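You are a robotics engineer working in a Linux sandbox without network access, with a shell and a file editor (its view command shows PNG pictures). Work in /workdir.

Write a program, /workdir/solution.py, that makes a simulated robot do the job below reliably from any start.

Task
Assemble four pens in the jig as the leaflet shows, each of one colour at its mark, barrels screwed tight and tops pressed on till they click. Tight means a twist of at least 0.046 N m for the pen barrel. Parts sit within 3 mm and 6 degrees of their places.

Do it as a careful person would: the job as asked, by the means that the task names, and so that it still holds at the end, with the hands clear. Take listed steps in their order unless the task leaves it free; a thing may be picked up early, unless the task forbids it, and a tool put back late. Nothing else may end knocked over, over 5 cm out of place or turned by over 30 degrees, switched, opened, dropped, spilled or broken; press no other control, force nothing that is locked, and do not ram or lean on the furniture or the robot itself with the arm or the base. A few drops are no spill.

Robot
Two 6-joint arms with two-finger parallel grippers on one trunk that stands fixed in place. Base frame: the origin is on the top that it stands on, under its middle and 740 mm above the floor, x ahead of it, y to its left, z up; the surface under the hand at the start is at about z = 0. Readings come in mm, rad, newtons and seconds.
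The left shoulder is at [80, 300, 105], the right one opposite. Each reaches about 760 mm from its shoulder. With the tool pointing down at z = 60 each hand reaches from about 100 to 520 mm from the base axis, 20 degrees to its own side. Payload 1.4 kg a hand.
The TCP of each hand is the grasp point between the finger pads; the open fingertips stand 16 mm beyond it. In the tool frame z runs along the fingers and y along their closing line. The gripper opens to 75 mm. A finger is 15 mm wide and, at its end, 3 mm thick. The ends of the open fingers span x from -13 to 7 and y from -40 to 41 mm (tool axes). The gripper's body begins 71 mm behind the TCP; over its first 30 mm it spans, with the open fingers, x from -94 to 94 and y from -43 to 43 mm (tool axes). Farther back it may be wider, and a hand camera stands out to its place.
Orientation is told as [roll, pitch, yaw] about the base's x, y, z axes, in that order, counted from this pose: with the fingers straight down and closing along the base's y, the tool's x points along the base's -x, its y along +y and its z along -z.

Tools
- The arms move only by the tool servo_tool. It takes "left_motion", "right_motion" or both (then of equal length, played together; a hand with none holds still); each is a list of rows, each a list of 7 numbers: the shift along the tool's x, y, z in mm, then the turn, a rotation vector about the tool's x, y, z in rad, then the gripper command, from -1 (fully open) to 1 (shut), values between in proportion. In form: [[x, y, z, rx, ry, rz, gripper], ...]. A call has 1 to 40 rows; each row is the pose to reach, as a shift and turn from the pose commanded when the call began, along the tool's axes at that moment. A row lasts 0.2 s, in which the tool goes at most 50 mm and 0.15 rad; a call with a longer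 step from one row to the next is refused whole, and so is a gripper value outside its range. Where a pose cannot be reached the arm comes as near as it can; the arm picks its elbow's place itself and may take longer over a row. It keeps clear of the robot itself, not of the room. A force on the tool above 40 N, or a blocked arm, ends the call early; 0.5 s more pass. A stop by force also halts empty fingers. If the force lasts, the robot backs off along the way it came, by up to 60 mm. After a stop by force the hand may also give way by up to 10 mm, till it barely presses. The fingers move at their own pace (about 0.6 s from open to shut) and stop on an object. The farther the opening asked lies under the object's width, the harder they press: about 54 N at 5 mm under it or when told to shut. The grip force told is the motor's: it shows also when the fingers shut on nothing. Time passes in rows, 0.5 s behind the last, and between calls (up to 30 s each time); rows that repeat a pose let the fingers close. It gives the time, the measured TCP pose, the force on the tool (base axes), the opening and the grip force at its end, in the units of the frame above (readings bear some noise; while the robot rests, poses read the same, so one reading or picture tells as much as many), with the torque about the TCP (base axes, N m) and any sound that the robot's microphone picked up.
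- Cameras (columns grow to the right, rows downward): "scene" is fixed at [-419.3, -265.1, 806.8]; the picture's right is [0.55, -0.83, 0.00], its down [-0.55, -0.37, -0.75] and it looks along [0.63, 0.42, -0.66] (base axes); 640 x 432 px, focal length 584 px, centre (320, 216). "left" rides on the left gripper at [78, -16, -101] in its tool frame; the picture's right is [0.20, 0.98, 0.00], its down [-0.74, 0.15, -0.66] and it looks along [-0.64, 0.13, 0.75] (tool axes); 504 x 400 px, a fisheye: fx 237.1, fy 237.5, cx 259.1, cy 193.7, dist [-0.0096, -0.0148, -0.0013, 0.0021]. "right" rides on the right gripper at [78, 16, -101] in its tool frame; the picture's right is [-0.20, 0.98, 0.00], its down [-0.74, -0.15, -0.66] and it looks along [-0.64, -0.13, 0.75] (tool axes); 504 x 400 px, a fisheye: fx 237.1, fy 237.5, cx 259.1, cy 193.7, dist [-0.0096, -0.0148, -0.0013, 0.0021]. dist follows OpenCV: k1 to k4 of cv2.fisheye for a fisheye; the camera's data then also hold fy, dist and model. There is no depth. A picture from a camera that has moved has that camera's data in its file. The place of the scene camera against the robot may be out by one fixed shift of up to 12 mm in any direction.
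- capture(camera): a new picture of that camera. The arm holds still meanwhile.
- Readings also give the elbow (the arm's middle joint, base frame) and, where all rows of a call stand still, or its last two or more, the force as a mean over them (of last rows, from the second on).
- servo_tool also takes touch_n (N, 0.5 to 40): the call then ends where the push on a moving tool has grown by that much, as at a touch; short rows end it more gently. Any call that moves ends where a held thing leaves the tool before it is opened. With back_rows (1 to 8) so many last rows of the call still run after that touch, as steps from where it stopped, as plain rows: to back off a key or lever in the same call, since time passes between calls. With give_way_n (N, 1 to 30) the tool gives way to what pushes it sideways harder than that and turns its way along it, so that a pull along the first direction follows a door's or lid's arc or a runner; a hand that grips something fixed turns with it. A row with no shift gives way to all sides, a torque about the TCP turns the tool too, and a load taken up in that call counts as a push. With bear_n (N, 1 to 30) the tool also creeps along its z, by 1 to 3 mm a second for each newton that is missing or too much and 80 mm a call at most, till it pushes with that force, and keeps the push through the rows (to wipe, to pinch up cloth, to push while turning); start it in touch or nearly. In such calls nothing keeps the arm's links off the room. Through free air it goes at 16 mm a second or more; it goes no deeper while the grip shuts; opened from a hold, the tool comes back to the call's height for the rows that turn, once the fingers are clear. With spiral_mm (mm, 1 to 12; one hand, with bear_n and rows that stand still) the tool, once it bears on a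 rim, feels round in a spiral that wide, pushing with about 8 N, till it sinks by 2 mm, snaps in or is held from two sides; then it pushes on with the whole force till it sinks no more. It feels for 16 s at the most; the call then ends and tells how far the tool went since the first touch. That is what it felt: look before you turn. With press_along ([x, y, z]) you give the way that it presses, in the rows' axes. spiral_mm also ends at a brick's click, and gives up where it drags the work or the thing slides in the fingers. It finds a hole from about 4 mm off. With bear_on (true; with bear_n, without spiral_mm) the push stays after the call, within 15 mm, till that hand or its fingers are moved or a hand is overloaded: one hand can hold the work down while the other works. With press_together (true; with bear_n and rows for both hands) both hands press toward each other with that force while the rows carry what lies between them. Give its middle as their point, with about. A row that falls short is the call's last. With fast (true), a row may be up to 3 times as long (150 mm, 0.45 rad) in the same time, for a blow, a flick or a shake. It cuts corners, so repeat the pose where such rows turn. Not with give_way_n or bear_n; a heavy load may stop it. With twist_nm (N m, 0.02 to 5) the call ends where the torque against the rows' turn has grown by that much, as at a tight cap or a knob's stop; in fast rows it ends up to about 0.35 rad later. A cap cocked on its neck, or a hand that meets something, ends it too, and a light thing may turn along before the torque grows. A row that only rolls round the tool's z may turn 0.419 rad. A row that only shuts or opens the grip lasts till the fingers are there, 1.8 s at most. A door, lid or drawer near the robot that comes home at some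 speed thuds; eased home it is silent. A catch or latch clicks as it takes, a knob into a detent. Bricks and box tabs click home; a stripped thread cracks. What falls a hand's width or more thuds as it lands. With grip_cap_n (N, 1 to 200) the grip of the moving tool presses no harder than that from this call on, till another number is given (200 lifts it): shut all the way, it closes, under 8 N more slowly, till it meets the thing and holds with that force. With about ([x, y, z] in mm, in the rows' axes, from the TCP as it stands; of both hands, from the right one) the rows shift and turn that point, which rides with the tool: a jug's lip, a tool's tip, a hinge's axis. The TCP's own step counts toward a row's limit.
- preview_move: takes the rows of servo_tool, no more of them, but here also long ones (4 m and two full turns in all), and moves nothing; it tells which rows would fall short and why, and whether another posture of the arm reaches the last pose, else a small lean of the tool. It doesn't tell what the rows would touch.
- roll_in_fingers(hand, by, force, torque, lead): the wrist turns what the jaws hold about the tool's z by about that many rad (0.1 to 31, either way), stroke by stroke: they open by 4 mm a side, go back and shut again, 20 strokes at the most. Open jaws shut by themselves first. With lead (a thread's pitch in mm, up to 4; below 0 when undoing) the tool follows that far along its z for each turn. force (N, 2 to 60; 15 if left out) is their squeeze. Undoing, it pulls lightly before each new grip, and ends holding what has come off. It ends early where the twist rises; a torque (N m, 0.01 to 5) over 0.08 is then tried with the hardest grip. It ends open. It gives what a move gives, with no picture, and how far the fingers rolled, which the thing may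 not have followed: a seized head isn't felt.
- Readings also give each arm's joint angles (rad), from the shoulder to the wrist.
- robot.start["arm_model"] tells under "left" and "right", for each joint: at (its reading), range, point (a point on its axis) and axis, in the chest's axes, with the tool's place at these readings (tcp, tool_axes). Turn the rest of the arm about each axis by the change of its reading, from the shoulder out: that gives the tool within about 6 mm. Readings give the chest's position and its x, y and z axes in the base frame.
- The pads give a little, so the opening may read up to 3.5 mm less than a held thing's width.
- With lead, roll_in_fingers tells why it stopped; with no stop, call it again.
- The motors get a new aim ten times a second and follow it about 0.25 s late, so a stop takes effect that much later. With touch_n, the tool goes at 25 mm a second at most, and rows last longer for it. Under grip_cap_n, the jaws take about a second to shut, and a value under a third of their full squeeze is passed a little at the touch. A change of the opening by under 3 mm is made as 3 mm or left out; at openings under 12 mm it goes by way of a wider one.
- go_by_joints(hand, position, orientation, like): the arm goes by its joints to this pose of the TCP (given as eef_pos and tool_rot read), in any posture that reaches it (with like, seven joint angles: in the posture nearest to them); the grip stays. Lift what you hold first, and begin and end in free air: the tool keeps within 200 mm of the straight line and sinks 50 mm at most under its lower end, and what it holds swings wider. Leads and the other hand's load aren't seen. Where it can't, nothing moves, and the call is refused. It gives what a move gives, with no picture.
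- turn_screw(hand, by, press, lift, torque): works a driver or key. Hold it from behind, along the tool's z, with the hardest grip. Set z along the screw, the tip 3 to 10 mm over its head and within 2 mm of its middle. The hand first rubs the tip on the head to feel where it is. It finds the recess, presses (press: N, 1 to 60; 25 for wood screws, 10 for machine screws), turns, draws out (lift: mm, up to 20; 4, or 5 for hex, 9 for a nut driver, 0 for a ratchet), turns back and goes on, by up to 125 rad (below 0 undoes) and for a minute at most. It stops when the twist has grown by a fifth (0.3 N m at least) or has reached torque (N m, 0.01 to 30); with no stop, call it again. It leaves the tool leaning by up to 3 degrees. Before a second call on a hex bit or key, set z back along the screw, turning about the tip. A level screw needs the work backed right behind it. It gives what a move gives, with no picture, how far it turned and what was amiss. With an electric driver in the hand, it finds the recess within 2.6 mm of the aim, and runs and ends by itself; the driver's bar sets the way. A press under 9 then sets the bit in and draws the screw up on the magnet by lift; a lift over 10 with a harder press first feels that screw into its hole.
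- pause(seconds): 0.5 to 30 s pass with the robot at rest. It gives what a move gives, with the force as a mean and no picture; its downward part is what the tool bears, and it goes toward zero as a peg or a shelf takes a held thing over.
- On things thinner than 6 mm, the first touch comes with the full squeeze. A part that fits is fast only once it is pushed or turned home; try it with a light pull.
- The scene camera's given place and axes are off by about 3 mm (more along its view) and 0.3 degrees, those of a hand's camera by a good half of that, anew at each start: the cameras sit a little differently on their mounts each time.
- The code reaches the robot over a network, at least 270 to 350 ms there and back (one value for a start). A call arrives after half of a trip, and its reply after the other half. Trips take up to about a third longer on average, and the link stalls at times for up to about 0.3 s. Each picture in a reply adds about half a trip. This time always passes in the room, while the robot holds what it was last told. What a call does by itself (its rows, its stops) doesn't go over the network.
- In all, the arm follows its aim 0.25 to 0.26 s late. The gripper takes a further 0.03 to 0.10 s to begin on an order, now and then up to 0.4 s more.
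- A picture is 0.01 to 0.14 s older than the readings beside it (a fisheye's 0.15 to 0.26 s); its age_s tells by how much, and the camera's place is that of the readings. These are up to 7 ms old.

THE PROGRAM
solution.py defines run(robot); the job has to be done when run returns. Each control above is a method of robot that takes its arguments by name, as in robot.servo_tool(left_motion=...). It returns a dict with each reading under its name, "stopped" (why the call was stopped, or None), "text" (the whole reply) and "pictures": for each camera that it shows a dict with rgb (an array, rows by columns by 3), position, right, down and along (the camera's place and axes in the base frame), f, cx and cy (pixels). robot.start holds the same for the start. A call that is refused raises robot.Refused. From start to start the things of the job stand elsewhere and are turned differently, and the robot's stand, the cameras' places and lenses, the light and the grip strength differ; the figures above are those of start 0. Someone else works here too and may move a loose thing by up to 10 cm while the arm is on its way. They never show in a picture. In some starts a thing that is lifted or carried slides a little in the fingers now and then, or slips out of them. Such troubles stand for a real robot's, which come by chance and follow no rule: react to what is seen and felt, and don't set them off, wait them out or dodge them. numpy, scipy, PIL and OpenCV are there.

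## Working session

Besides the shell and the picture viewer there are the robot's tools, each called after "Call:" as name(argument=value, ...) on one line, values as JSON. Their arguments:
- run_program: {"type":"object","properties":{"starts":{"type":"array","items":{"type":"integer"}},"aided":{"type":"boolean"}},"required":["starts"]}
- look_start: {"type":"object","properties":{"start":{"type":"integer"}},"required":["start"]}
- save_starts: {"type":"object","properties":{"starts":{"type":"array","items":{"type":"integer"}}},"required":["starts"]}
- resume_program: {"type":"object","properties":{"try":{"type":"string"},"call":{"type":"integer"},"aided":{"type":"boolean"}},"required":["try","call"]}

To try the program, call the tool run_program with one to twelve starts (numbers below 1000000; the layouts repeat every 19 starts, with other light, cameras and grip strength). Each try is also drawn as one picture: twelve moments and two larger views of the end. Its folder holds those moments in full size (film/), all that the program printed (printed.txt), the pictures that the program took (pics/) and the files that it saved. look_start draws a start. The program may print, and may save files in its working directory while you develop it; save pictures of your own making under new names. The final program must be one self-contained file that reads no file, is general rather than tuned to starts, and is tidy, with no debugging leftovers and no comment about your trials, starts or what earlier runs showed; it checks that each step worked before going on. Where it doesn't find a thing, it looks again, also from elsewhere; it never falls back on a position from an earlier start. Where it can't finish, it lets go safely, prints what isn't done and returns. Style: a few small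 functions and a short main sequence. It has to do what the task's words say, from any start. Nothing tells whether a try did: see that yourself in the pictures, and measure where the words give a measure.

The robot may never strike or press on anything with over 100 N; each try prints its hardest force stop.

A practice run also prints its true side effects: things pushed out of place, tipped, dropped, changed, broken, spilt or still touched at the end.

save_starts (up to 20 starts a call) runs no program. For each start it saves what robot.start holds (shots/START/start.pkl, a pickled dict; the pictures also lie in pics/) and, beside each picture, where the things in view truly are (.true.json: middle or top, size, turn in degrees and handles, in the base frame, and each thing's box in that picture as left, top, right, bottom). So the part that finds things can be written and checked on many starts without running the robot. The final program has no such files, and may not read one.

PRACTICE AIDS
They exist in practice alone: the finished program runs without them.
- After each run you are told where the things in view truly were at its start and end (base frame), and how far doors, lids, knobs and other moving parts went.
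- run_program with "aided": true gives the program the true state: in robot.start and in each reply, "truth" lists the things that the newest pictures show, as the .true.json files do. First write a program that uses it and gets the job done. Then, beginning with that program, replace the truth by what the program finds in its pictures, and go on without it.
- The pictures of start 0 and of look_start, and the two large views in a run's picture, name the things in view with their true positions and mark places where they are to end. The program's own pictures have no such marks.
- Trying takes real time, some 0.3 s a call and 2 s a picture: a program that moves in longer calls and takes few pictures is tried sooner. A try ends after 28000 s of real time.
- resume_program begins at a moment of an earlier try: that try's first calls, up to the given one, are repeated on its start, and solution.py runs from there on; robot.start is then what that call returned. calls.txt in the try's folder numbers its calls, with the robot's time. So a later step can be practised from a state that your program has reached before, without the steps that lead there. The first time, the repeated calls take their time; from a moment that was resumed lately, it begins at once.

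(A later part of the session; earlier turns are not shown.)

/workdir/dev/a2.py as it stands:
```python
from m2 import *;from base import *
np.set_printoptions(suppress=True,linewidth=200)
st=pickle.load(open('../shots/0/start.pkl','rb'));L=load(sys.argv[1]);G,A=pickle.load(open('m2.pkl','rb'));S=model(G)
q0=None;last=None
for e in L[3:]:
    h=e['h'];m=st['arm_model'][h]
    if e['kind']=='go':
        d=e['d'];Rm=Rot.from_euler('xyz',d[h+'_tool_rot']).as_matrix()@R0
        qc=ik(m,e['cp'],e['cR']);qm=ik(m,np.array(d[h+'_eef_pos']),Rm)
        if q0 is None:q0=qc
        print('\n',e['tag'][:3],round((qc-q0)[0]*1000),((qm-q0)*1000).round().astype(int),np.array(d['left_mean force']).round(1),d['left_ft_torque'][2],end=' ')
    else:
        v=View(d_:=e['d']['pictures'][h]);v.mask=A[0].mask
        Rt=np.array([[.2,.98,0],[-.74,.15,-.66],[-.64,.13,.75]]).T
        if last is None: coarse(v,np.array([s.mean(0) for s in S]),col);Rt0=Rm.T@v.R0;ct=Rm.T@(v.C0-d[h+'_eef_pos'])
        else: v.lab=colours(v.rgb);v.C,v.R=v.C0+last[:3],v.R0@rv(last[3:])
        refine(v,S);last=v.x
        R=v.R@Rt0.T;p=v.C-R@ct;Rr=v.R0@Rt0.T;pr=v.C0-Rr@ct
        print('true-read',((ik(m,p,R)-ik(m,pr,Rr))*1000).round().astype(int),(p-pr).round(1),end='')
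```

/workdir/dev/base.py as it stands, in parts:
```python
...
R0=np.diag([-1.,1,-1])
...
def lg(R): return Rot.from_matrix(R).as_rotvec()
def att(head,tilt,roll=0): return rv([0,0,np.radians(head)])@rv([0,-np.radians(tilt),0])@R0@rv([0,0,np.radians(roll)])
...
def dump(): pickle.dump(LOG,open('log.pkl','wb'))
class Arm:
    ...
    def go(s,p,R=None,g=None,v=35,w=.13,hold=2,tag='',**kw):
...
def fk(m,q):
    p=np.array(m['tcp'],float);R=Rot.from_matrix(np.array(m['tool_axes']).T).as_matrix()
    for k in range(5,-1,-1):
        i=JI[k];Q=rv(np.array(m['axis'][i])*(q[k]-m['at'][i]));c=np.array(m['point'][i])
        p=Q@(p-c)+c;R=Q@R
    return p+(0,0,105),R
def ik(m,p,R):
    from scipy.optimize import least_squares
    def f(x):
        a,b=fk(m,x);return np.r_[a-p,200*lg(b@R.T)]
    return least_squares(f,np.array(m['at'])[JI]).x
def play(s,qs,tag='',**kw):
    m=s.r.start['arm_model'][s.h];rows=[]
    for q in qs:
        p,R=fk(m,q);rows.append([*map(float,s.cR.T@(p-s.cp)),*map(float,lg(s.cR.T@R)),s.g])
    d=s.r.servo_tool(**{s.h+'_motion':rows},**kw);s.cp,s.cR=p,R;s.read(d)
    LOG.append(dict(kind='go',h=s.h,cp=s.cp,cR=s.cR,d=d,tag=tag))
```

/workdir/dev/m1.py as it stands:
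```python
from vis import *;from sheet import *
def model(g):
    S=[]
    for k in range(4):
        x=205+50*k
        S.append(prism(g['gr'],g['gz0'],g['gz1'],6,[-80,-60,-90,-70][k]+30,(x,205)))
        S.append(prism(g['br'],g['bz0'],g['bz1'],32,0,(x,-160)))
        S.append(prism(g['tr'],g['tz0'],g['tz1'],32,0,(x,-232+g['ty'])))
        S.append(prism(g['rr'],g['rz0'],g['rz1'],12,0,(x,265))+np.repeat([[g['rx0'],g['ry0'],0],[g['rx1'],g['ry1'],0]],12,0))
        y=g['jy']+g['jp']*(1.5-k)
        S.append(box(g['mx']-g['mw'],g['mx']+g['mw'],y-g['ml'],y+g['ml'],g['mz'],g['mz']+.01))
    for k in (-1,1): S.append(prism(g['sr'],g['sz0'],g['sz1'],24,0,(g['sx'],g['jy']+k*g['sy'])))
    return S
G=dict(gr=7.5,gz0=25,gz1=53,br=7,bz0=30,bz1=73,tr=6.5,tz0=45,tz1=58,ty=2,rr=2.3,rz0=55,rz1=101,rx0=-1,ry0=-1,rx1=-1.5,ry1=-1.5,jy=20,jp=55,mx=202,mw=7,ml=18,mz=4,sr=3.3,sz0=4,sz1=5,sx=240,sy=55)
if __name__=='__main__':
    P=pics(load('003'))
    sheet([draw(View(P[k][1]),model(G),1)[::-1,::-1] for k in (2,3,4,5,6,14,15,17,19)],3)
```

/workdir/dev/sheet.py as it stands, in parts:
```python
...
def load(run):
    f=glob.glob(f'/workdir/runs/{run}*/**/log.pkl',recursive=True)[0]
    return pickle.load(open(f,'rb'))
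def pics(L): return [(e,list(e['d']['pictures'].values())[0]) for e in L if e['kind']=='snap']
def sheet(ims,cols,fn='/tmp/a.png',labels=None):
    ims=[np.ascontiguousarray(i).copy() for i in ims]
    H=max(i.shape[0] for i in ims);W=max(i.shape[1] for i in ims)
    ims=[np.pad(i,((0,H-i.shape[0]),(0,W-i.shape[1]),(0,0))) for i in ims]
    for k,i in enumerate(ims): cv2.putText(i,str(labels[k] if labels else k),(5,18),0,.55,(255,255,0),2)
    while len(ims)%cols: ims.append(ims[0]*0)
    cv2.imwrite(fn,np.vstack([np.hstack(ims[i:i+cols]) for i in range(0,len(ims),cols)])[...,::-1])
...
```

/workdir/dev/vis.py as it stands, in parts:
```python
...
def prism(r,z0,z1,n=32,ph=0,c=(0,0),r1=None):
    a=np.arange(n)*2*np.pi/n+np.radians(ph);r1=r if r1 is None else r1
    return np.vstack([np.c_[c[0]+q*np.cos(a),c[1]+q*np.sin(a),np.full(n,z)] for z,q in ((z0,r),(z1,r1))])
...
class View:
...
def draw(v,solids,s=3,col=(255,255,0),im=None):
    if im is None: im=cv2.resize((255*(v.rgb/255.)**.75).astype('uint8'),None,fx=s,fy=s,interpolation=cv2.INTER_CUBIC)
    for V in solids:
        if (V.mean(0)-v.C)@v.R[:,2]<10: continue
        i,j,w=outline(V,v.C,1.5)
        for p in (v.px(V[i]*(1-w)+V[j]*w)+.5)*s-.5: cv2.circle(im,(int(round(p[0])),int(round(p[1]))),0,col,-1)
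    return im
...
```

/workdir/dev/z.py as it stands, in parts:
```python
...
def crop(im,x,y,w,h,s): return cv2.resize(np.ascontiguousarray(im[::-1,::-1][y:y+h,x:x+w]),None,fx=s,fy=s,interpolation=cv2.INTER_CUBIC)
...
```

```bash
cd /workdir/dev; sed -i "s/np.array(d\['left_mean force'\]).round(1)/d['time'],np.array(d['left_wrist_force']).round(1)/" a2.py; python3 a2.py 004 | tail -32; cut -c1-60 ../runs/004_start0/calls.txt | head -20
```

```text
 ram -4 [-11 -20  22 -18 -19 -15] 72.0 [-2.8  5.4 -2.6] -0.11 
 ram 0 [-11 -16  20 -11 -14 -13] 73.4 [-4.4  5.8 -3.5] -0.1 true-read [ 38 -27  22 -42  31  26] [-2.6 -8.9  3.1]
 ram 4 [ -9 -13  17 -10 -14 -11] 75.2 [-3.9  6.5 -3.7] -0.07 
 ram 8 [-5 -4  7  1 -9 -3] 76.7 [-3.2  6.7 -4.1] -0.09 true-read [ 37 -27  21 -41  30  26] [-2.7 -8.9  3.3]
 ram 12 [-4 -4  7  1 -9 -2] 78.6 [-4.2  5.9 -2.7] -0.09 
 ram 16 [ 8 -3  7  2  3  5] 80.0 [-3.6  5.8 -4.7] -0.07 true-read [ 37 -26  20 -41  30  25] [-2.5 -9.   3.1]
 ram 20 [12  3  4  6  7 11] 81.8 [-3.9  6.3 -3.3] -0.06 
 ram 24 [15  8 -4 11  8 15] 83.3 [-5.2  6.2 -3.8] -0.07 true-read [ 37 -25  20 -41  29  25] [-2.6 -8.9  3. ]
 ram 28 [15  8 -4 11  8 15] 85.1 [-4.1  6.2 -3.6] -0.07 
 ram 32 [ 18  12 -10  19  12  19] 86.5 [-3.4  5.9 -2.7] -0.07 true-read [ 37 -26  21 -42  29  26] [-2.8 -9.   2.7]
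 ram 36 [ 26  19 -14  26  23  22] 88.4 [-3.3  5.9 -4.2] -0.07 
 ram 40 [ 28  19 -17  29  23  25] 89.8 [-3.1  6.  -4.3] -0.06 true-read [ 38 -25  20 -41  30  26] [-2.7 -9.3  3.1]
 pau 40 [ 28  18 -17  27  24  25] 92.0 [-3.9  6.3 -3.1] -0.06 
 pau 40 [ 29  19 -18  28  22  26] 95.8 [-2.3  5.1 -3.7] -0.07 
 pau 40 [ 30  21 -22  27  22  26] 104.6 [-1.8  4.7 -2.3] -0.09 
 dit 0 [1 2 1 1 1 0] 109.8 [ 1.4 -1.2  0.5] 0.0 true-read [ 38 -26  20 -40  32  26] [-2.7 -8.9  3.1]
 dit 4 [5 4 4 4 4 7] 115.5 [-1.   0.8 -1.5] 0.04 true-read [ 43 -25  19 -40  32  27] [-3.7 -9.9  3.2]
 dit 8 [ 6  9 -9 11  4  4] 121.2 [-1.3  1.7 -1.8] -0.01 true-read [ 41 -25  20 -41  32  26] [-3.3 -9.7  3.1]
 dit 6 [ 3 10 -1  6  5  4] 126.8 [-0.1 -1.1 -0.2] -0.01 true-read [ 40 -25  20 -40  32  26] [-3.  -9.5  3. ]
 dit 5 [ 7  5 -2  3  3  5] 132.5 [-1.9  2.7 -1.5] 0.0 true-read [ 40 -25  19 -40  31  26] [-3.  -9.5  3.1]
 dit -3 [-4  1  6 -2 -4 -4] 138.2 [ 0.2 -0.9 -1. ] -0.01 true-read [ 42 -26  20 -41  33  26] [-3.4 -9.6  3.2]
 dit 0 [-2  5 -1  0 -4 -4] 143.8 [ 0.5 -0.2 -0.2] 0.02 true-read [ 40 -26  20 -41  31  26] [-3.1 -9.5  3.1]
 dit 4 [ 3  5  3  1 -1  3] 149.5 [ 0.4 -1.  -0.3] 0.01 true-read [ 43 -25  20 -40  32  27] [-3.7 -9.9  3.1]
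 dit 8 [ 7  9 -2  6  4  9] 155.2 [-0.8  1.2 -1.1] 0.02 true-read [ 41 -25  19 -40  32  26] [-3.3 -9.6  3.1]
 dit 6 [ 8 14 -5  6  4  8] 160.9 [ 1.7 -1.8 -0.8] 0.01 true-read [ 44 -25  20 -41  33  27] [ -3.9 -10.3   2.9]
 dit 5 [ 6 12 -7  9  3  4] 166.6 [ 1.7 -1.9  0.3] 0.01 true-read [ 41 -25  21 -41  32  27] [-3.4 -9.7  2.9]
 dit -3 [-2  5 -2  5  0 -1] 172.2 [ 0.5 -2.   0.8] 0.0 true-read [ 41 -26  21 -40  32  26] [-3.5 -9.6  3.1]
  -3 [-2  5 -2  5  0 -1] 174.7 [ 1.1 -1.4  1. ] 0.03 true-read [ 41 -26  20 -40  32  26] [-3.4 -9.5  3.2]
  -3 [-2  5 -2  5  0 -1] 177.2 [ 1.5 -0.6  0.3] 0.01 true-read [ 41 -26  21 -41  32  26] [-3.4 -9.5  3.1]
  -3 [-2  5 -2  5  0 -1] 179.7 [0.4 0.  1.1] 0.01 true-read [ 41 -26  21 -40  32  26] [-3.4 -9.5  3.2]
  -3 [-2  5 -2  5  0 -1] 182.1 [ 0.4 -0.4  0.2] 0.0 true-read [ 41 -26  21 -40  32  26] [-3.4 -9.5  3.2]
  -3 [-2  5 -2  5  0 -1] 184.6 [ 0.2 -1.2 -0.5] -0.02 true-read [ 41 -26  20 -40  32  26] [-3.4 -9.6  3.1]1 1.7 s servo_tool
2 4.1 s servo_tool
3 6.3 s servo_tool
4 7.8 s servo_tool
5 8.1 s capture
6 9.6 s servo_tool
7 11.0 s servo_tool
8 11.3 s capture
9 12.9 s servo_tool
10 14.3 s servo_tool
11 14.6 s capture
12 16.1 s servo_tool
13 17.5 s servo_tool
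14 17.8 s capture
15 19.4 s servo_tool
16 20.8 s servo_tool
17 21.1 s capture
18 22.7 s servo_tool
19 24.1 s servo_tool
20 24.4 s capture
```

```bash
cd /workdir/dev; cat > a3.py <<'E'
from m2 import *;from base import *;from z import crop,gam
np.set_printoptions(suppress=True,linewidth=200)
st=pickle.load(open('../shots/0/start.pkl','rb'));L=load('004')+load('003')
def jac(m,q):
    p,R=fk(m,q);return np.array([np.r_[fk(m,q+d)[0]-p,lg(fk(m,q+d)[1]@R.T)]/1e-5 for d in np.eye(6)*1e-5]).T
X=[];Y=[]
for e in L:
    d=e['d'];h=e['h'];m=st['arm_model'][h]
    if e['kind']=='go' and h=='left':
        Rm=Rot.from_euler('xyz',d[h+'_tool_rot']).as_matrix()@R0
        qc=ik(m,e['cp'],e['cR']);qm=ik(m,np.array(d[h+'_eef_pos']),Rm)
        X.append(qm-qc);Y.append(jac(m,qm).T@np.r_[np.array(d.get(h+'_mean force',d[h+'_wrist_force']))/1000,d[h+'_ft_torque']])
X=np.array(X);Y=np.array(Y)
for j in range(6):
    c=np.polyfit(X[:,j],Y[:,j],1);print(j,c.round(2),np.std(Y[:,j]-np.polyval(c,X[:,j])).round(3),np.percentile(Y[:,j],[3,97]).round(2))
for s in range(6):
    d=pickle.load(open(f'../shots/{s}/start.pkl','rb'))
    for h in ('left','right'):
        v=View(d['pictures'][h]);Rm=Rot.from_euler('xyz',d[h+'_tool_rot']).as_matrix()@R0
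        print(s,h,(Rm.T@(v.C-d[h+'_eef_pos'])).round(1),np.degrees(lg(Rm.T@v.R)).round(2),end='  ')
    print()
P=[p['rgb'] for e,p in pics(load('004'))]
sheet([gam(crop(P[k],90,60,340,210,2.3),.5) for k in (-6,-4,-2,-1)],2)
E
python3 a3.py
```

```text
0 [42.53  0.05] 0.186 [-0.54  0.46]
1 [-29.84   0.1 ] 0.467 [-0.78  1.12]
2 [111.63   0.1 ] 0.783 [-2.47  2.85]
3 [-65.68   0.26] 0.862 [-1.68  1.75]
4 [-11.08  -0.02] 0.105 [-0.23  0.25]
5 [14.24  0.01] 0.059 [-0.22  0.19]
0 left [  77.5  -14.8 -100.7] [-34.22 -28.02  74.7 ]  0 right [ 76.9  15.  -99.8] [-29.5 -36.3  96.8]  
1 left [  77.6  -17.5 -100.6] [-34.32 -27.94  74.74]  1 right [  78.6   17.5 -100.3] [-29.43 -36.18  96.82]  
2 left [  78.2  -15.3 -100.7] [-34.35 -27.93  74.75]  2 right [  75.9   15.  -100.2] [-29.41 -36.2   96.87]  
3 left [  76.6  -15.8 -100.8] [-34.37 -28.01  74.68]  3 right [  79.    14.5 -100. ] [-29.61 -36.27  96.81]  
4 left [  78.   -17.  -100.9] [-34.39 -28.    74.66]  4 right [  77.3   17.8 -100.3] [-29.58 -36.26  96.86]  
5 left [  77.9  -14.9 -100.4] [-34.37 -28.1   74.64]  5 right [ 76.3  14.8 -99.8] [-29.52 -36.34  96.76]  
```

View /tmp/a.png

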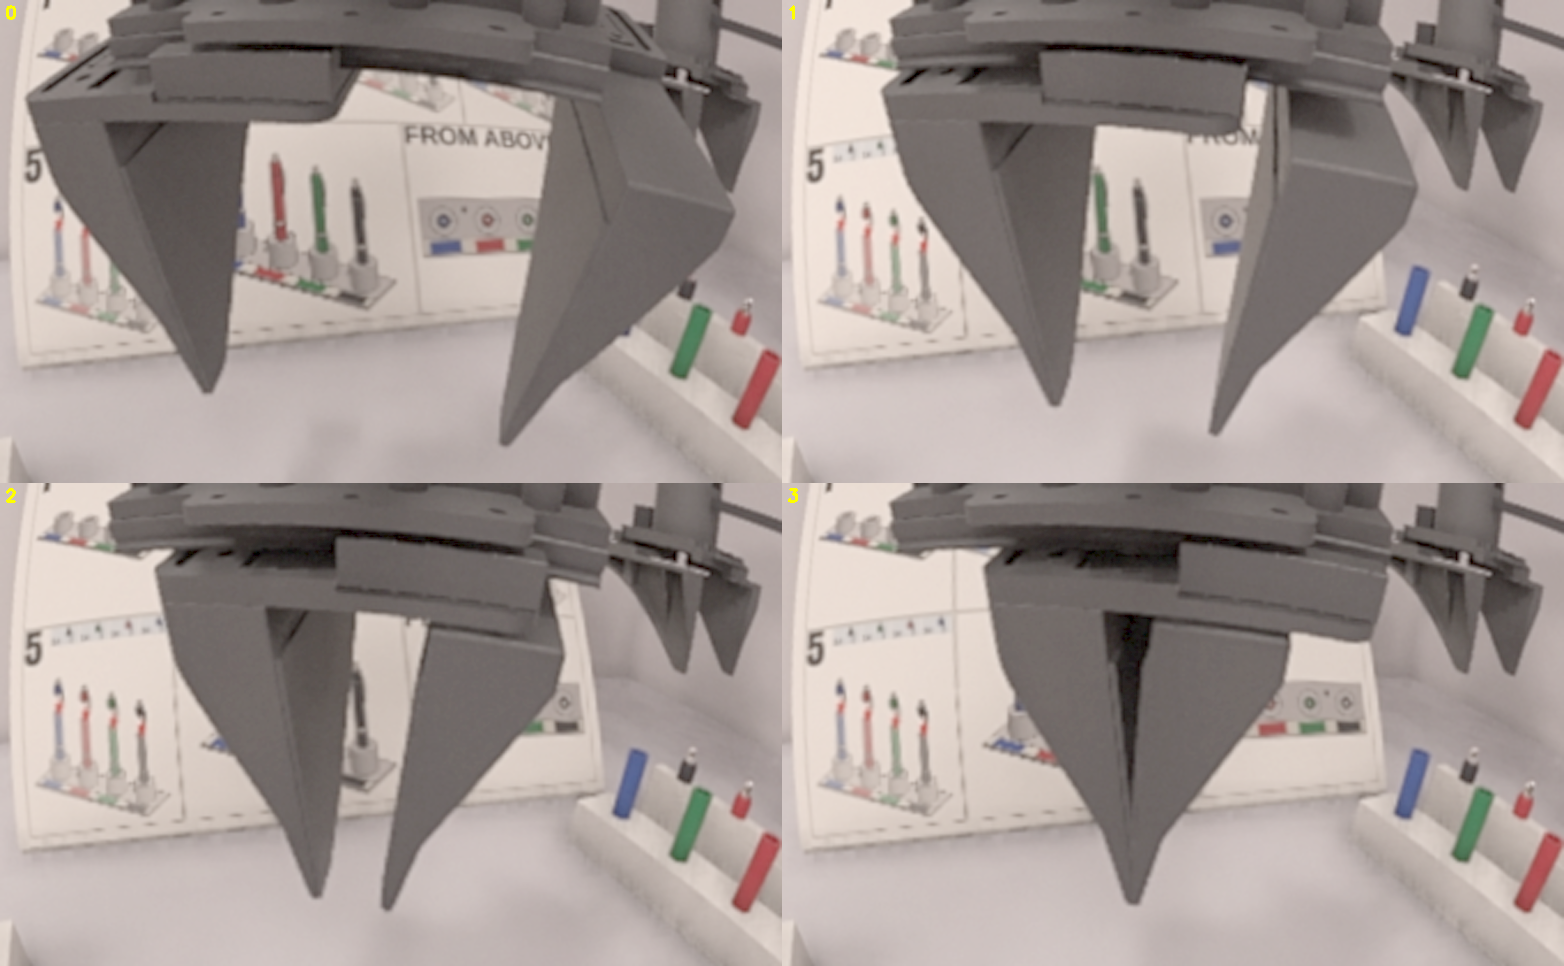

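```bash
cd /workdir/dev; cat > a4.py <<'E'
from m2 import *;from base import *;from z import crop,gam
np.set_printoptions(suppress=True,linewidth=200)
def toolview(d,h,pic=None):
    v=View(pic or d['pictures'][h]);Rm=Rot.from_euler('xyz',d[h+'_tool_rot']).as_matrix()@R0
    v.C=Rm.T@(v.C-d[h+'_eef_pos']);v.R=Rm.T@v.R;v.C0,v.R0=v.C.copy(),v.R.copy();return v
if __name__=='__main__':
    ims=[]
    for h in ('left','right'):
      for s in range(12):
        v=toolview(pickle.load(open(f'../shots/{s}/start.pkl','rb')),h);row=[]
        for y in (-39,39):
            u=v.px(np.array([0,y,16.]));c=cv2.getRectSubPix(v.rgb,(25,25),tuple(map(float,u)))
            c=gam(cv2.resize(c,None,fx=5,fy=5,interpolation=cv2.INTER_CUBIC),.6);cv2.circle(c,(62,62),2,(255,0,0),-1);row.append(c)
        ims.append(np.hstack(row))
    sheet(ims,6)
    L=load('004');P=pics(L);d=[e for e in L if e['kind']=='go'][-1]['d']
    V=[toolview(d,'left',P[k][1]) for k in (-6,-4,-2,-1)];W=[75,38,15,0]
    def tri(pts,sg):
        f=lambda X:np.concatenate([v.px(X+[0,sg*w/2,0])-(np.array([503,399])-((np.array(p)-o+.5)/2.3-.5+[90,60])) for v,w,p,o in zip(V,W,pts,([0,0],[782,0],[0,483],[782,483])) if p])
        r=least_squares(f,[0,0,0.]);return r.x.round(1),np.abs(r.fun).max().round(1)
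    print('tipL',tri([(208,392),(1056,405),(316,897),None],1),'tipR',tri([(505,445),(1215,435),(386,909),None],-1))
    print('L outer base',tri([(28,100),(886,95),(157,570),(987,570)],1),'L knee',tri([(58,195),(910,190),(183,672),(1008,668)],1),'L inner near base',tri([(106,124),(980,124),(266,607),(1104,611)],1),'L inner far',tri([(248,122),(1093,126),(353,612),None],1))
    print('R outer',tri([(735,211),(1417,185),(563,655),(1289,636)],-1),'R inner near',tri([(630,183),(1292,159),(430,633),(1152,620)],-1),'R outer knee',tri([(556,372),(1252,368),(418,848),(1163,838)],-1),'L outer knee',tri([(168,322),(1020,335),(286,826),(1106,830)],1))
E
python3 a4.py
```

```text
tipL (array([ 6.8,  2.1, 15.8]), np.float64(0.3)) tipR (array([ 7.6, -1. , 15. ]), np.float64(0.4))
L outer base (array([  7.4,  23.4, -68.8]), np.float64(1.5)) L knee (array([  8.3,  22.3, -49.5]), np.float64(4.3)) L inner near base (array([  9.7,   4.6, -63.9]), np.float64(1.4)) L inner far (array([-50.8,   4.6, -32.5]), np.float64(0.1))
R outer (array([  9.7, -23. , -62.8]), np.float64(2.5)) R inner near (array([ 10.8,  -3.7, -63.4]), np.float64(1.7)) R outer knee (array([  5.9,  -6. , -11.1]), np.float64(3.7)) L outer knee (array([  6.6,   7.1, -10.5]), np.float64(0.9))
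```

View /tmp/a.png

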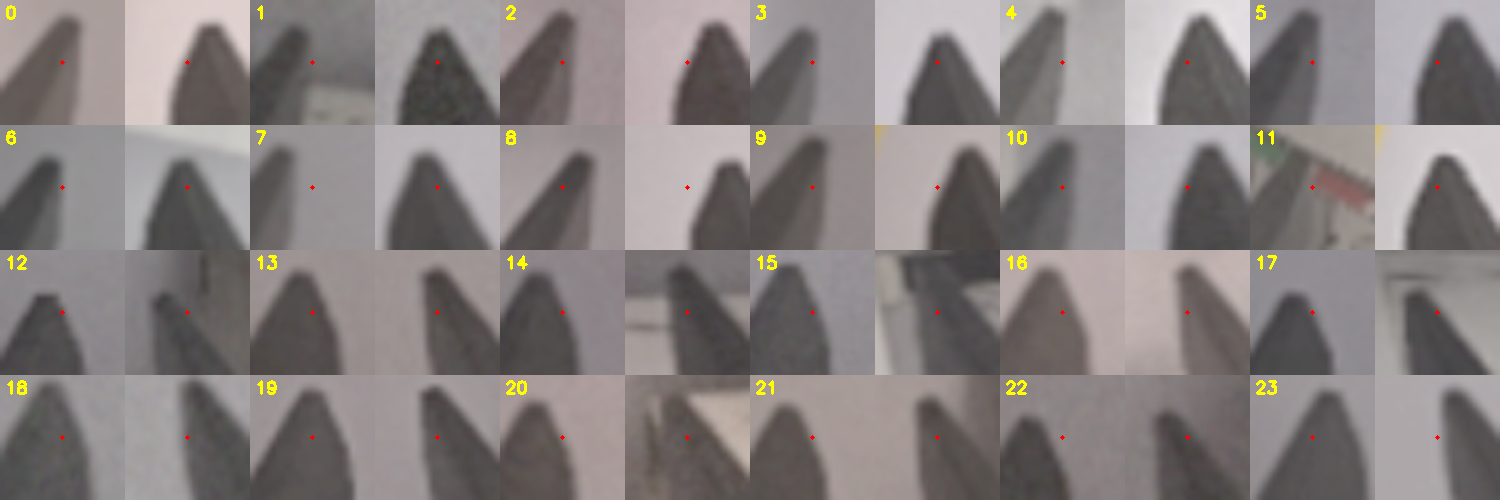

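```bash
cd /workdir; cat dev/base.py - > solution.py <<'E'
def run(robot):
    rng=np.random.default_rng(1)
    db=np.array([12,20,-25,18,11,-13])/1000
    def osc(q,a0,a1,n,rep): return [q+db*a*(-1)**k for k,a in enumerate(np.linspace(a0,a1,n)) for _ in range(rep)]+[q]
    M={'d2x10':lambda q:osc(q,1.8,.3,10,2),'d2x18':lambda q:osc(q,1.4,.6,18,2),'d1x36':lambda q:osc(q,2,.6,36,1),'d1x16':lambda q:osc(q,2,.6,16,1),'d2x6':lambda q:osc(q,1.4,.7,6,2),
       'k1':lambda q:[q-db*2.5]*3+[q+db*.8]*2,'k3':lambda q:[q-db*2.5]*3+[q+db*a for a in (-.6,.1,.8,.8)],'k1s':lambda q:[q-db*1.6]*3+[q+db*.8]*2}
    try:
      for h,p,R in (('left',[280,70,130],att(-45,15)),('right',[260,0,170],att(55,25))):
        L=Arm(robot,h);m=robot.start['arm_model'][h];s=np.sign(L.p[1])
        L.go([350,295*s,170],att(0,15));L.go(np.add(p,[0,0,30]),R);L.go(p,R)
        q0=ik(m,L.cp,L.cR)
        for name,f in M.items():
            E=[];Q=[]
            for k in range(9):
                q=q0+rng.normal(size=6)*.005
                play(L,f(q),name);p_,R_=fk(m,q);E.append(np.r_[L.p-p_,np.degrees(lg(L.R@R_.T))]);Q.append((ik(m,L.p,L.R)-q)*1000)
            print(h,name,np.mean(E,0)[:3].round(1),np.std(E,0).round(2),np.mean(Q,0).round(0),np.std(Q,0).round(1))
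        L.go([300,295*s,180],att(0,20))
    finally: dump()
E
```

```text
(no output)
```

Call:
run_program(starts=[0,1], aided=true)

```text
start 0: the program ran to its end; ended at 649 s after 152 calls; force stops 0; side effects: none; picture: runs/005_start0/film.png
truly, at the start (base frame, mm): pen grip middle [305.0, 205.0, 33.0], turned -90.0 degrees; ink refill middle [254.0, 264.0, 52.0], turned -90.0 degrees; pen grip middle [205.0, 205.0, 33.0], turned -80.0 degrees; ink refill middle [354.0, 264.0, 52.0], turned -90.0 degrees; pen grip middle [355.0, 205.0, 33.0], turned -70.0 degrees; pen grip middle [255.0, 205.0, 33.0], turned -60.0 degrees; ink refill middle [304.0, 264.0, 52.0], turned -90.0 degrees; pen barrel middle [355.0, -160.0, 38.0], turned -90.0 degrees; pen top middle [205.0, -232.0, 42.0], turned -90.0 degrees; pen barrel middle [255.0, -160.0, 38.0], turned -90.0 degrees; pen top middle [305.0, -232.0, 42.0], turned -90.0 degrees; pen barrel middle [305.0, -160.0, 38.0], turned -90.0 degrees; pen top middle [255.0, -232.0, 42.0], turned -90.0 degrees; pen barrel middle [205.0, -160.0, 38.0], turned -90.0 degrees; pen top middle [355.0, -232.0, 42.0], turned -90.0 degrees; large thumb nut middle [280.0, 430.0, 16.0], turned 90.0 degrees
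truly, at the end (base frame, mm): pen grip middle [305.0, 205.0, 33.0], turned -90.0 degrees; ink refill middle [254.0, 264.0, 52.0], turned -90.0 degrees; pen grip middle [205.0, 205.0, 33.0], turned -80.0 degrees; ink refill middle [354.0, 264.0, 52.0], turned -90.0 degrees; pen grip middle [355.0, 205.0, 33.0], turned -70.0 degrees; pen grip middle [255.0, 205.0, 33.0], turned -60.0 degrees; ink refill middle [304.0, 264.0, 52.0], turned -90.0 degrees; pen barrel middle [355.0, -160.0, 38.0], turned -90.0 degrees; pen top middle [205.0, -232.0, 42.0], turned -90.0 degrees; pen barrel middle [255.0, -160.0, 38.0], turned -90.0 degrees; pen top middle [305.0, -232.0, 42.0], turned -90.0 degrees; pen barrel middle [305.0, -160.0, 38.0], turned -90.0 degrees; pen top middle [255.0, -232.0, 42.0], turned -90.0 degrees; pen barrel middle [205.0, -160.0, 38.0], turned -90.0 degrees; pen top middle [355.0, -232.0, 42.0], turned -90.0 degrees; large thumb nut middle [280.0, 430.0, 16.0], turned 90.0 degrees
[]
 left t 4.3 cmd [280.  70. 160.] err [-3.5  2.6  2.3] [0.2  0.91 0.35] F [-4.6, 6.2, -4.4] None []
 left t 5.7 cmd [280.  70. 130.] err [ 0.7 -0.9  6.7] [-0.28  0.42  0.23] F [2.6, -2.1, 2.9] None []
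left d2x10 [-0.7  0.5 -1.6] [0.34 0.65 1.1  0.14 0.14 0.08] [-1.  3.  2.  2. -2.  1.] [2.  1.9 3.8 2.8 1.6 2.3]
left d2x18 [-0.7  0.8 -1.8] [0.61 0.3  0.79 0.11 0.12 0.07] [-1.  2.  4.  1. -2. -0.] [1.9 2.3 2.9 2.2 1.4 1.4]
left d1x36 [-0.4  0.3 -1.7] [0.46 0.47 0.63 0.11 0.19 0.13] [-0.  5.  0.  2. -1. -1.] [1.2 2.4 1.4 1.4 3.2 2.1]
left d1x16 [-0.6  0.5 -1.5] [0.83 0.67 0.48 0.22 0.17 0.15] [ 1.  4.  1.  3.  0. -0.] [1.5 2.4 2.4 4.3 3.1 2.2]
left d2x6 [-0.7  1.4 -1.8] [0.71 0.55 0.37 0.09 0.09 0.08] [-2.  2.  4.  2. -2. -1.] [1.6 2.4 3.5 2.1 1.9 2. ]
left k1 [-1.4 -0.9  0.2] [0.39 0.83 0.49 0.07 0.11 0.08] [ 3. -2.  1. -0. -5.  2.] [2.  3.4 4.1 2.  1.9 2.2]
left k3 [-1.2 -0.8 -0.1] [0.68 0.73 0.56 0.09 0.1  0.08] [ 2.  1. -1.  2. -4.  1.] [2.3 3.1 3.7 2.8 2.2 1.6]
left k1s [-1.3 -0.9 -0.3] [0.68 1.02 0.67 0.17 0.15 0.1 ] [ 3. -2.  3. -2. -3.  3.] [1.6 4.8 4.4 3.6 1.6 2.1]
 left t 324.2 cmd [300. 295. 180.] err [ 3.5 -1.9 -3.6] [ 0.27 -0.28  0.39] F [3.1, -2.2, 0.0] None []
 right t 326.0 cmd [ 350. -295.  170.] err [ 1.  -0.6 -0.8] [ 0.28  0.62 -0.04] F [4.4, -1.0, 3.4] None []
 right t 329.0 cmd [260.   0. 200.] err [-6.7 -0.7  0.2] [-0.31  0.99 -0.51] F [-3.2, -6.0, -5.7] None []
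 right t 330.4 cmd [260.   0. 170.] err [-3.6  3.6 -1.9] [-0.54  1.15 -0.4 ] F [3.4, 4.0, 3.6] None []
right d2x10 [-1.  -0.3 -2. ] [0.46 0.68 1.64 0.19 0.15 0.08] [2. 2. 4. 0. 0. 1.] [1.  3.5 6.1 3.2 0.8 1.2]
right d2x18 [-0.6 -0.1 -1.4] [0.4  0.36 0.64 0.1  0.08 0.07] [ 1.  2.  3. -0.  0.  1.] [1.1 1.4 2.5 1.9 1.  1.5]
right d1x36 [-0.5 -0.1 -1.7] [0.61 0.54 1.27 0.16 0.17 0.11] [2. 4. 1. 2. 1. 0.] [2.  3.9 1.7 2.  1.9 2.3]
right d1x16 [-0.6  0.4 -1.5] [0.56 1.   1.14 0.2  0.2  0.18] [ 2.  6. -2.  3.  1. -0.] [0.9 2.5 3.3 2.8 3.1 2.5]
right d2x6 [-1.   0.2 -2. ] [0.56 0.49 0.95 0.1  0.1  0.06] [ 3.  2.  5. -2.  1.  2.] [1.6 2.2 3.9 2.1 0.7 1.1]
right k1 [-1.2  2.5 -0.7] [0.52 0.53 0.86 0.1  0.11 0.09] [ 6.  4. -1. -4. -1.  3.] [2.7 1.9 3.9 3.7 3.1 1.9]
right k3 [-1.3  0.8 -0.5] [0.31 0.3  0.54 0.1  0.07 0.13] [ 4.  1.  0.  0. -1.  1.] [1.2 1.4 1.9 2.5 1.7 2.3]
right k1s [-2.   1.8 -0. ] [0.9  0.64 0.77 0.12 0.1  0.12] [ 7.  0.  0. -2.  1.  2.] [2.4 4.  6.8 4.  1.8 2.6]
 right t 649.3 cmd [ 300. -295.  180.] err [ 1.  -0.3 -4.3] [-0.16  0.12 -0.35] F [-1.7, 1.9, -3.6] None []

start 1: the program ran to its end; ended at 662 s after 152 calls; force stops 0; side effects: none; picture: runs/005_start1/film.png
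truly, at the start (base frame, mm): pen grip middle [305.0, 205.0, 33.0], turned -90.0 degrees; ink refill middle [254.0, 264.0, 52.0], turned -90.0 degrees; pen grip middle [205.0, 205.0, 33.0], turned -80.0 degrees; ink refill middle [354.0, 264.0, 52.0], turned -90.0 degrees; pen grip middle [355.0, 205.0, 33.0], turned -70.0 degrees; pen grip middle [255.0, 205.0, 33.0], turned -60.0 degrees; ink refill middle [304.0, 264.0, 52.0], turned -90.0 degrees; pen barrel middle [355.0, -160.0, 38.0], turned -90.0 degrees; pen top middle [205.0, -232.0, 42.0], turned -90.0 degrees; pen barrel middle [255.0, -160.0, 38.0], turned -90.0 degrees; pen top middle [305.0, -232.0, 42.0], turned -90.0 degrees; pen barrel middle [305.0, -160.0, 38.0], turned -90.0 degrees; pen top middle [255.0, -232.0, 42.0], turned -90.0 degrees; pen barrel middle [205.0, -160.0, 38.0], turned -90.0 degrees; pen top middle [355.0, -232.0, 42.0], turned -90.0 degrees; large thumb nut middle [280.0, 430.0, 16.0], turned 90.0 degrees
truly, at the end (base frame, mm): pen grip middle [305.0, 205.0, 33.0], turned -90.0 degrees; ink refill middle [254.0, 264.0, 52.0], turned -90.0 degrees; pen grip middle [205.0, 205.0, 33.0], turned -80.0 degrees; ink refill middle [354.0, 264.0, 52.0], turned -90.0 degrees; pen grip middle [355.0, 205.0, 33.0], turned -70.0 degrees; pen grip middle [255.0, 205.0, 33.0], turned -60.0 degrees; ink refill middle [304.0, 264.0, 52.0], turned -90.0 degrees; pen barrel middle [355.0, -160.0, 38.0], turned -90.0 degrees; pen top middle [205.0, -232.0, 42.0], turned -90.0 degrees; pen barrel middle [255.0, -160.0, 38.0], turned -90.0 degrees; pen top middle [305.0, -232.0, 42.0], turned -90.0 degrees; pen barrel middle [305.0, -160.0, 38.0], turned -90.0 degrees; pen top middle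 [255.0, -232.0, 42.0], turned -90.0 degrees; pen barrel middle [205.0, -160.0, 38.0], turned -90.0 degrees; pen top middle [355.0, -232.0, 42.0], turned -90.0 degrees; large thumb nut middle [280.0, 430.0, 16.0], turned 90.0 degrees
.0, 3.8] None []
 left t 4.4 cmd [280.  70. 160.] err [-5.1  4.4 -0.7] [0.36 0.92 0.27] F [-4.2, 4.9, -3.9] None []
 left t 5.9 cmd [280.  70. 130.] err [-1.2  0.3  4.5] [-0.28  0.26  0.32] F [2.5, -2.3, 3.0] None []
left d2x10 [-0.6  0.6 -1.7] [0.61 0.24 0.69 0.08 0.07 0.05] [0. 2. 4. 0. 1. 1.] [1.6 1.5 2.1 1.5 0.6 1.7]
left d2x18 [-0.6  0.5 -1.5] [0.31 0.3  0.46 0.07 0.09 0.05] [ 0.  1.  4. -1. -0.  1.] [0.8 1.2 1.1 0.9 0.7 0.8]
left d1x36 [-0.3 -0.  -1.9] [0.55 0.54 0.85 0.13 0.15 0.09] [1. 5. 1. 0. 1. 0.] [1.6 2.  1.5 1.5 2.2 1.1]
left d1x16 [-0.1 -0.3 -1.3] [1.01 0.65 0.95 0.24 0.28 0.13] [ 2.  5. -0.  0.  2.  0.] [1.5 2.7 2.  3.4 2.2 1.5]
left d2x6 [-0.7  0.6 -1.5] [0.51 0.58 0.87 0.11 0.08 0.08] [1. 3. 2. 2. 1. 1.] [1.9 2.  4.2 2.4 1.1 1.8]
left k1 [-0.8 -1.5  0.2] [0.47 0.46 0.43 0.11 0.11 0.1 ] [ 4. -1.  0. -2. -1.  3.] [2.6 2.4 3.2 2.3 2.5 2.1]
left k3 [-0.7 -0.6 -0.4] [0.48 0.54 0.48 0.09 0.07 0.1 ] [ 2. -0.  2. -2. -1.  1.] [1.5 2.5 4.2 2.4 1.4 0.8]
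left k1s [-0.3 -1.9  0.2] [0.64 0.47 0.38 0.1  0.11 0.1 ] [ 5.  2. -3. -2.  2.  3.] [2.6 1.7 2.1 1.9 2.4 2.5]
 left t 330.0 cmd [300. 295. 180.] err [ 1.4  0.4 -6.2] [0.49 0.52 0.17] F [0.6, -1.5, -2.8] None []
 right t 332.0 cmd [ 350. -295.  170.] err [-0.3  1.  -0.6] [0.39 0.79 0.39] F [5.0, -1.0, 3.4] None []
 right t 335.1 cmd [260.   0. 200.] err [-4.9 -6.5  0.3] [-0.35  1.02 -0.63] F [-3.3, -6.0, -5.0] None []
 right t 336.5 cmd [260.   0. 170.] err [-1.4 -0.2  2.1] [-0.18  0.77 -0.44] F [2.7, 3.0, 3.4] None []
right d2x10 [-0.2 -0.4 -1.7] [0.47 0.6  1.16 0.15 0.15 0.09] [-1.  4.  1.  2. -1. -1.] [1.5 1.5 3.9 1.8 1.2 1.4]
right d2x18 [-0.1 -0.3 -1. ] [0.36 0.48 0.75 0.11 0.11 0.04] [-0.  2.  1.  1. -1. -0.] [1.1 1.8 2.9 1.3 1.  1.1]
right d1x36 [-0.4 -0.5 -1.8] [0.64 0.57 1.09 0.16 0.14 0.13] [ 0.  4.  1.  3.  1. -0.] [1.1 3.2 1.5 2.2 2.3 1.1]
right d1x16 [-0.  -0.1 -1.3] [0.74 1.06 1.15 0.24 0.19 0.14] [ 0.  5. -2.  3.  0. -1.] [0.7 3.1 3.  3.6 2.8 2.4]
right d2x6 [-0.2 -0.7 -1.7] [0.3  0.64 1.05 0.18 0.13 0.08] [-1.  2.  2.  1.  0.  0.] [0.8 1.7 3.3 1.5 0.8 1.5]
right k1 [-0.   1.4  0.1] [0.56 0.39 0.39 0.15 0.1  0.12] [ 1.  3. -3. -2. -3. -1.] [2.2 2.3 2.4 2.6 3.3 2.9]
right k3 [-0.2  0.5 -0.1] [0.47 0.41 0.27 0.08 0.1  0.12] [ 0.  1. -1. -0. -2. -1.] [1.3 2.7 3.6 2.8 1.3 2.4]
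right k1s [0.3 0.7 0.3] [0.57 0.51 0.47 0.1  0.1  0.12] [-0.  0. -1. -2. -2. -2.] [2.  1.6 2.9 1.8 2.3 1.5]
 right t 661.5 cmd [ 300. -295.  180.] err [ 1.8  0.2 -2.6] [-0.65  0.12 -0.35] F [-0.7, 0.6, -3.2] None []
```

```bash
cd /workdir; grep -hv ' t ' runs/00[56]*/printed.txt
```

```text
left d2x10 [-0.7  0.5 -1.6] [0.34 0.65 1.1  0.14 0.14 0.08] [-1.  3.  2.  2. -2.  1.] [2.  1.9 3.8 2.8 1.6 2.3]
left d2x18 [-0.7  0.8 -1.8] [0.61 0.3  0.79 0.11 0.12 0.07] [-1.  2.  4.  1. -2. -0.] [1.9 2.3 2.9 2.2 1.4 1.4]
left d1x36 [-0.4  0.3 -1.7] [0.46 0.47 0.63 0.11 0.19 0.13] [-0.  5.  0.  2. -1. -1.] [1.2 2.4 1.4 1.4 3.2 2.1]
left d1x16 [-0.6  0.5 -1.5] [0.83 0.67 0.48 0.22 0.17 0.15] [ 1.  4.  1.  3.  0. -0.] [1.5 2.4 2.4 4.3 3.1 2.2]
left d2x6 [-0.7  1.4 -1.8] [0.71 0.55 0.37 0.09 0.09 0.08] [-2.  2.  4.  2. -2. -1.] [1.6 2.4 3.5 2.1 1.9 2. ]
left k1 [-1.4 -0.9  0.2] [0.39 0.83 0.49 0.07 0.11 0.08] [ 3. -2.  1. -0. -5.  2.] [2.  3.4 4.1 2.  1.9 2.2]
left k3 [-1.2 -0.8 -0.1] [0.68 0.73 0.56 0.09 0.1  0.08] [ 2.  1. -1.  2. -4.  1.] [2.3 3.1 3.7 2.8 2.2 1.6]
left k1s [-1.3 -0.9 -0.3] [0.68 1.02 0.67 0.17 0.15 0.1 ] [ 3. -2.  3. -2. -3.  3.] [1.6 4.8 4.4 3.6 1.6 2.1]
right d2x10 [-1.  -0.3 -2. ] [0.46 0.68 1.64 0.19 0.15 0.08] [2. 2. 4. 0. 0. 1.] [1.  3.5 6.1 3.2 0.8 1.2]
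right d2x18 [-0.6 -0.1 -1.4] [0.4  0.36 0.64 0.1  0.08 0.07] [ 1.  2.  3. -0.  0.  1.] [1.1 1.4 2.5 1.9 1.  1.5]
right d1x36 [-0.5 -0.1 -1.7] [0.61 0.54 1.27 0.16 0.17 0.11] [2. 4. 1. 2. 1. 0.] [2.  3.9 1.7 2.  1.9 2.3]
right d1x16 [-0.6  0.4 -1.5] [0.56 1.   1.14 0.2  0.2  0.18] [ 2.  6. -2.  3.  1. -0.] [0.9 2.5 3.3 2.8 3.1 2.5]
right d2x6 [-1.   0.2 -2. ] [0.56 0.49 0.95 0.1  0.1  0.06] [ 3.  2.  5. -2.  1.  2.] [1.6 2.2 3.9 2.1 0.7 1.1]
right k1 [-1.2  2.5 -0.7] [0.52 0.53 0.86 0.1  0.11 0.09] [ 6.  4. -1. -4. -1.  3.] [2.7 1.9 3.9 3.7 3.1 1.9]
right k3 [-1.3  0.8 -0.5] [0.31 0.3  0.54 0.1  0.07 0.13] [ 4.  1.  0.  0. -1.  1.] [1.2 1.4 1.9 2.5 1.7 2.3]
right k1s [-2.   1.8 -0. ] [0.9  0.64 0.77 0.12 0.1  0.12] [ 7.  0.  0. -2.  1.  2.] [2.4 4.  6.8 4.  1.8 2.6]
left d2x10 [-0.6  0.6 -1.7] [0.61 0.24 0.69 0.08 0.07 0.05] [0. 2. 4. 0. 1. 1.] [1.6 1.5 2.1 1.5 0.6 1.7]
left d2x18 [-0.6  0.5 -1.5] [0.31 0.3  0.46 0.07 0.09 0.05] [ 0.  1.  4. -1. -0.  1.] [0.8 1.2 1.1 0.9 0.7 0.8]
left d1x36 [-0.3 -0.  -1.9] [0.55 0.54 0.85 0.13 0.15 0.09] [1. 5. 1. 0. 1. 0.] [1.6 2.  1.5 1.5 2.2 1.1]
left d1x16 [-0.1 -0.3 -1.3] [1.01 0.65 0.95 0.24 0.28 0.13] [ 2.  5. -0.  0.  2.  0.] [1.5 2.7 2.  3.4 2.2 1.5]
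left d2x6 [-0.7  0.6 -1.5] [0.51 0.58 0.87 0.11 0.08 0.08] [1. 3. 2. 2. 1. 1.] [1.9 2.  4.2 2.4 1.1 1.8]
left k1 [-0.8 -1.5  0.2] [0.47 0.46 0.43 0.11 0.11 0.1 ] [ 4. -1.  0. -2. -1.  3.] [2.6 2.4 3.2 2.3 2.5 2.1]
left k3 [-0.7 -0.6 -0.4] [0.48 0.54 0.48 0.09 0.07 0.1 ] [ 2. -0.  2. -2. -1.  1.] [1.5 2.5 4.2 2.4 1.4 0.8]
left k1s [-0.3 -1.9  0.2] [0.64 0.47 0.38 0.1  0.11 0.1 ] [ 5.  2. -3. -2.  2.  3.] [2.6 1.7 2.1 1.9 2.4 2.5]
right d2x10 [-0.2 -0.4 -1.7] [0.47 0.6  1.16 0.15 0.15 0.09] [-1.  4.  1.  2. -1. -1.] [1.5 1.5 3.9 1.8 1.2 1.4]
right d2x18 [-0.1 -0.3 -1. ] [0.36 0.48 0.75 0.11 0.11 0.04] [-0.  2.  1.  1. -1. -0.] [1.1 1.8 2.9 1.3 1.  1.1]
right d1x36 [-0.4 -0.5 -1.8] [0.64 0.57 1.09 0.16 0.14 0.13] [ 0.  4.  1.  3.  1. -0.] [1.1 3.2 1.5 2.2 2.3 1.1]
right d1x16 [-0.  -0.1 -1.3] [0.74 1.06 1.15 0.24 0.19 0.14] [ 0.  5. -2.  3.  0. -1.] [0.7 3.1 3.  3.6 2.8 2.4]
right d2x6 [-0.2 -0.7 -1.7] [0.3  0.64 1.05 0.18 0.13 0.08] [-1.  2.  2.  1.  0.  0.] [0.8 1.7 3.3 1.5 0.8 1.5]
right k1 [-0.   1.4  0.1] [0.56 0.39 0.39 0.15 0.1  0.12] [ 1.  3. -3. -2. -3. -1.] [2.2 2.3 2.4 2.6 3.3 2.9]
right k3 [-0.2  0.5 -0.1] [0.47 0.41 0.27 0.08 0.1  0.12] [ 0.  1. -1. -0. -2. -1.] [1.3 2.7 3.6 2.8 1.3 2.4]
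right k1s [0.3 0.7 0.3] [0.57 0.51 0.47 0.1  0.1  0.12] [-0.  0. -1. -2. -2. -2.] [2.  1.6 2.9 1.8 2.3 1.5]
```

```bash
cd /workdir/dev; cat > a5.py <<'E'
from a4 import *
G,A=pickle.load(open('m2.pkl','rb'))
def wire(v,V,im,s,col=(0,255,255)):
    for i in range(8):
        for j in range(i):
            if bin(i^j).count('1')==1:
                for p in (v.px(np.linspace(V[i],V[j],60))+.5)*s-.5: cv2.circle(im,(int(round(p[0])),int(round(p[1]))),0,col,-1)
S=[]
for k in range(4):
    x=205+50*k
    S+=[prism(7.1,28,52,6,[-80,-60,-90,-70][k]+30,(x,205)),prism(4.7,52,63,24,0,(x,205)),prism(6.3,45,58,24,0,(x,-230)),prism(3.3,58,69,24,0,(x,-230)),box(x-1.5,x+1.5,-240.5,-239,20,55),prism(2,28,57,12,0,(x-.5,264.5))]
Bx=[box(180,380,185,285,0,28),box(185,375,-175,-145,0,30),box(185,375,-237.5,-222.5,0,45)]
ims=[]
for k,(y0,y1,x0,x1) in ((4,(170,400,0,160)),(2,(160,390,170,330)),(15,(170,400,100,290)),(17,(180,400,130,380))):
    im=draw(A[k],S,4)
    for b in Bx: wire(A[k],b,im,4)
    ims.append(im[::-1,::-1][4*y0:4*y1,4*x0:4*x1])
sheet(ims[:2],2);sheet(ims[2:],2,'/tmp/b.png')
E
python3 a5.py
```

```text
(no output)
```

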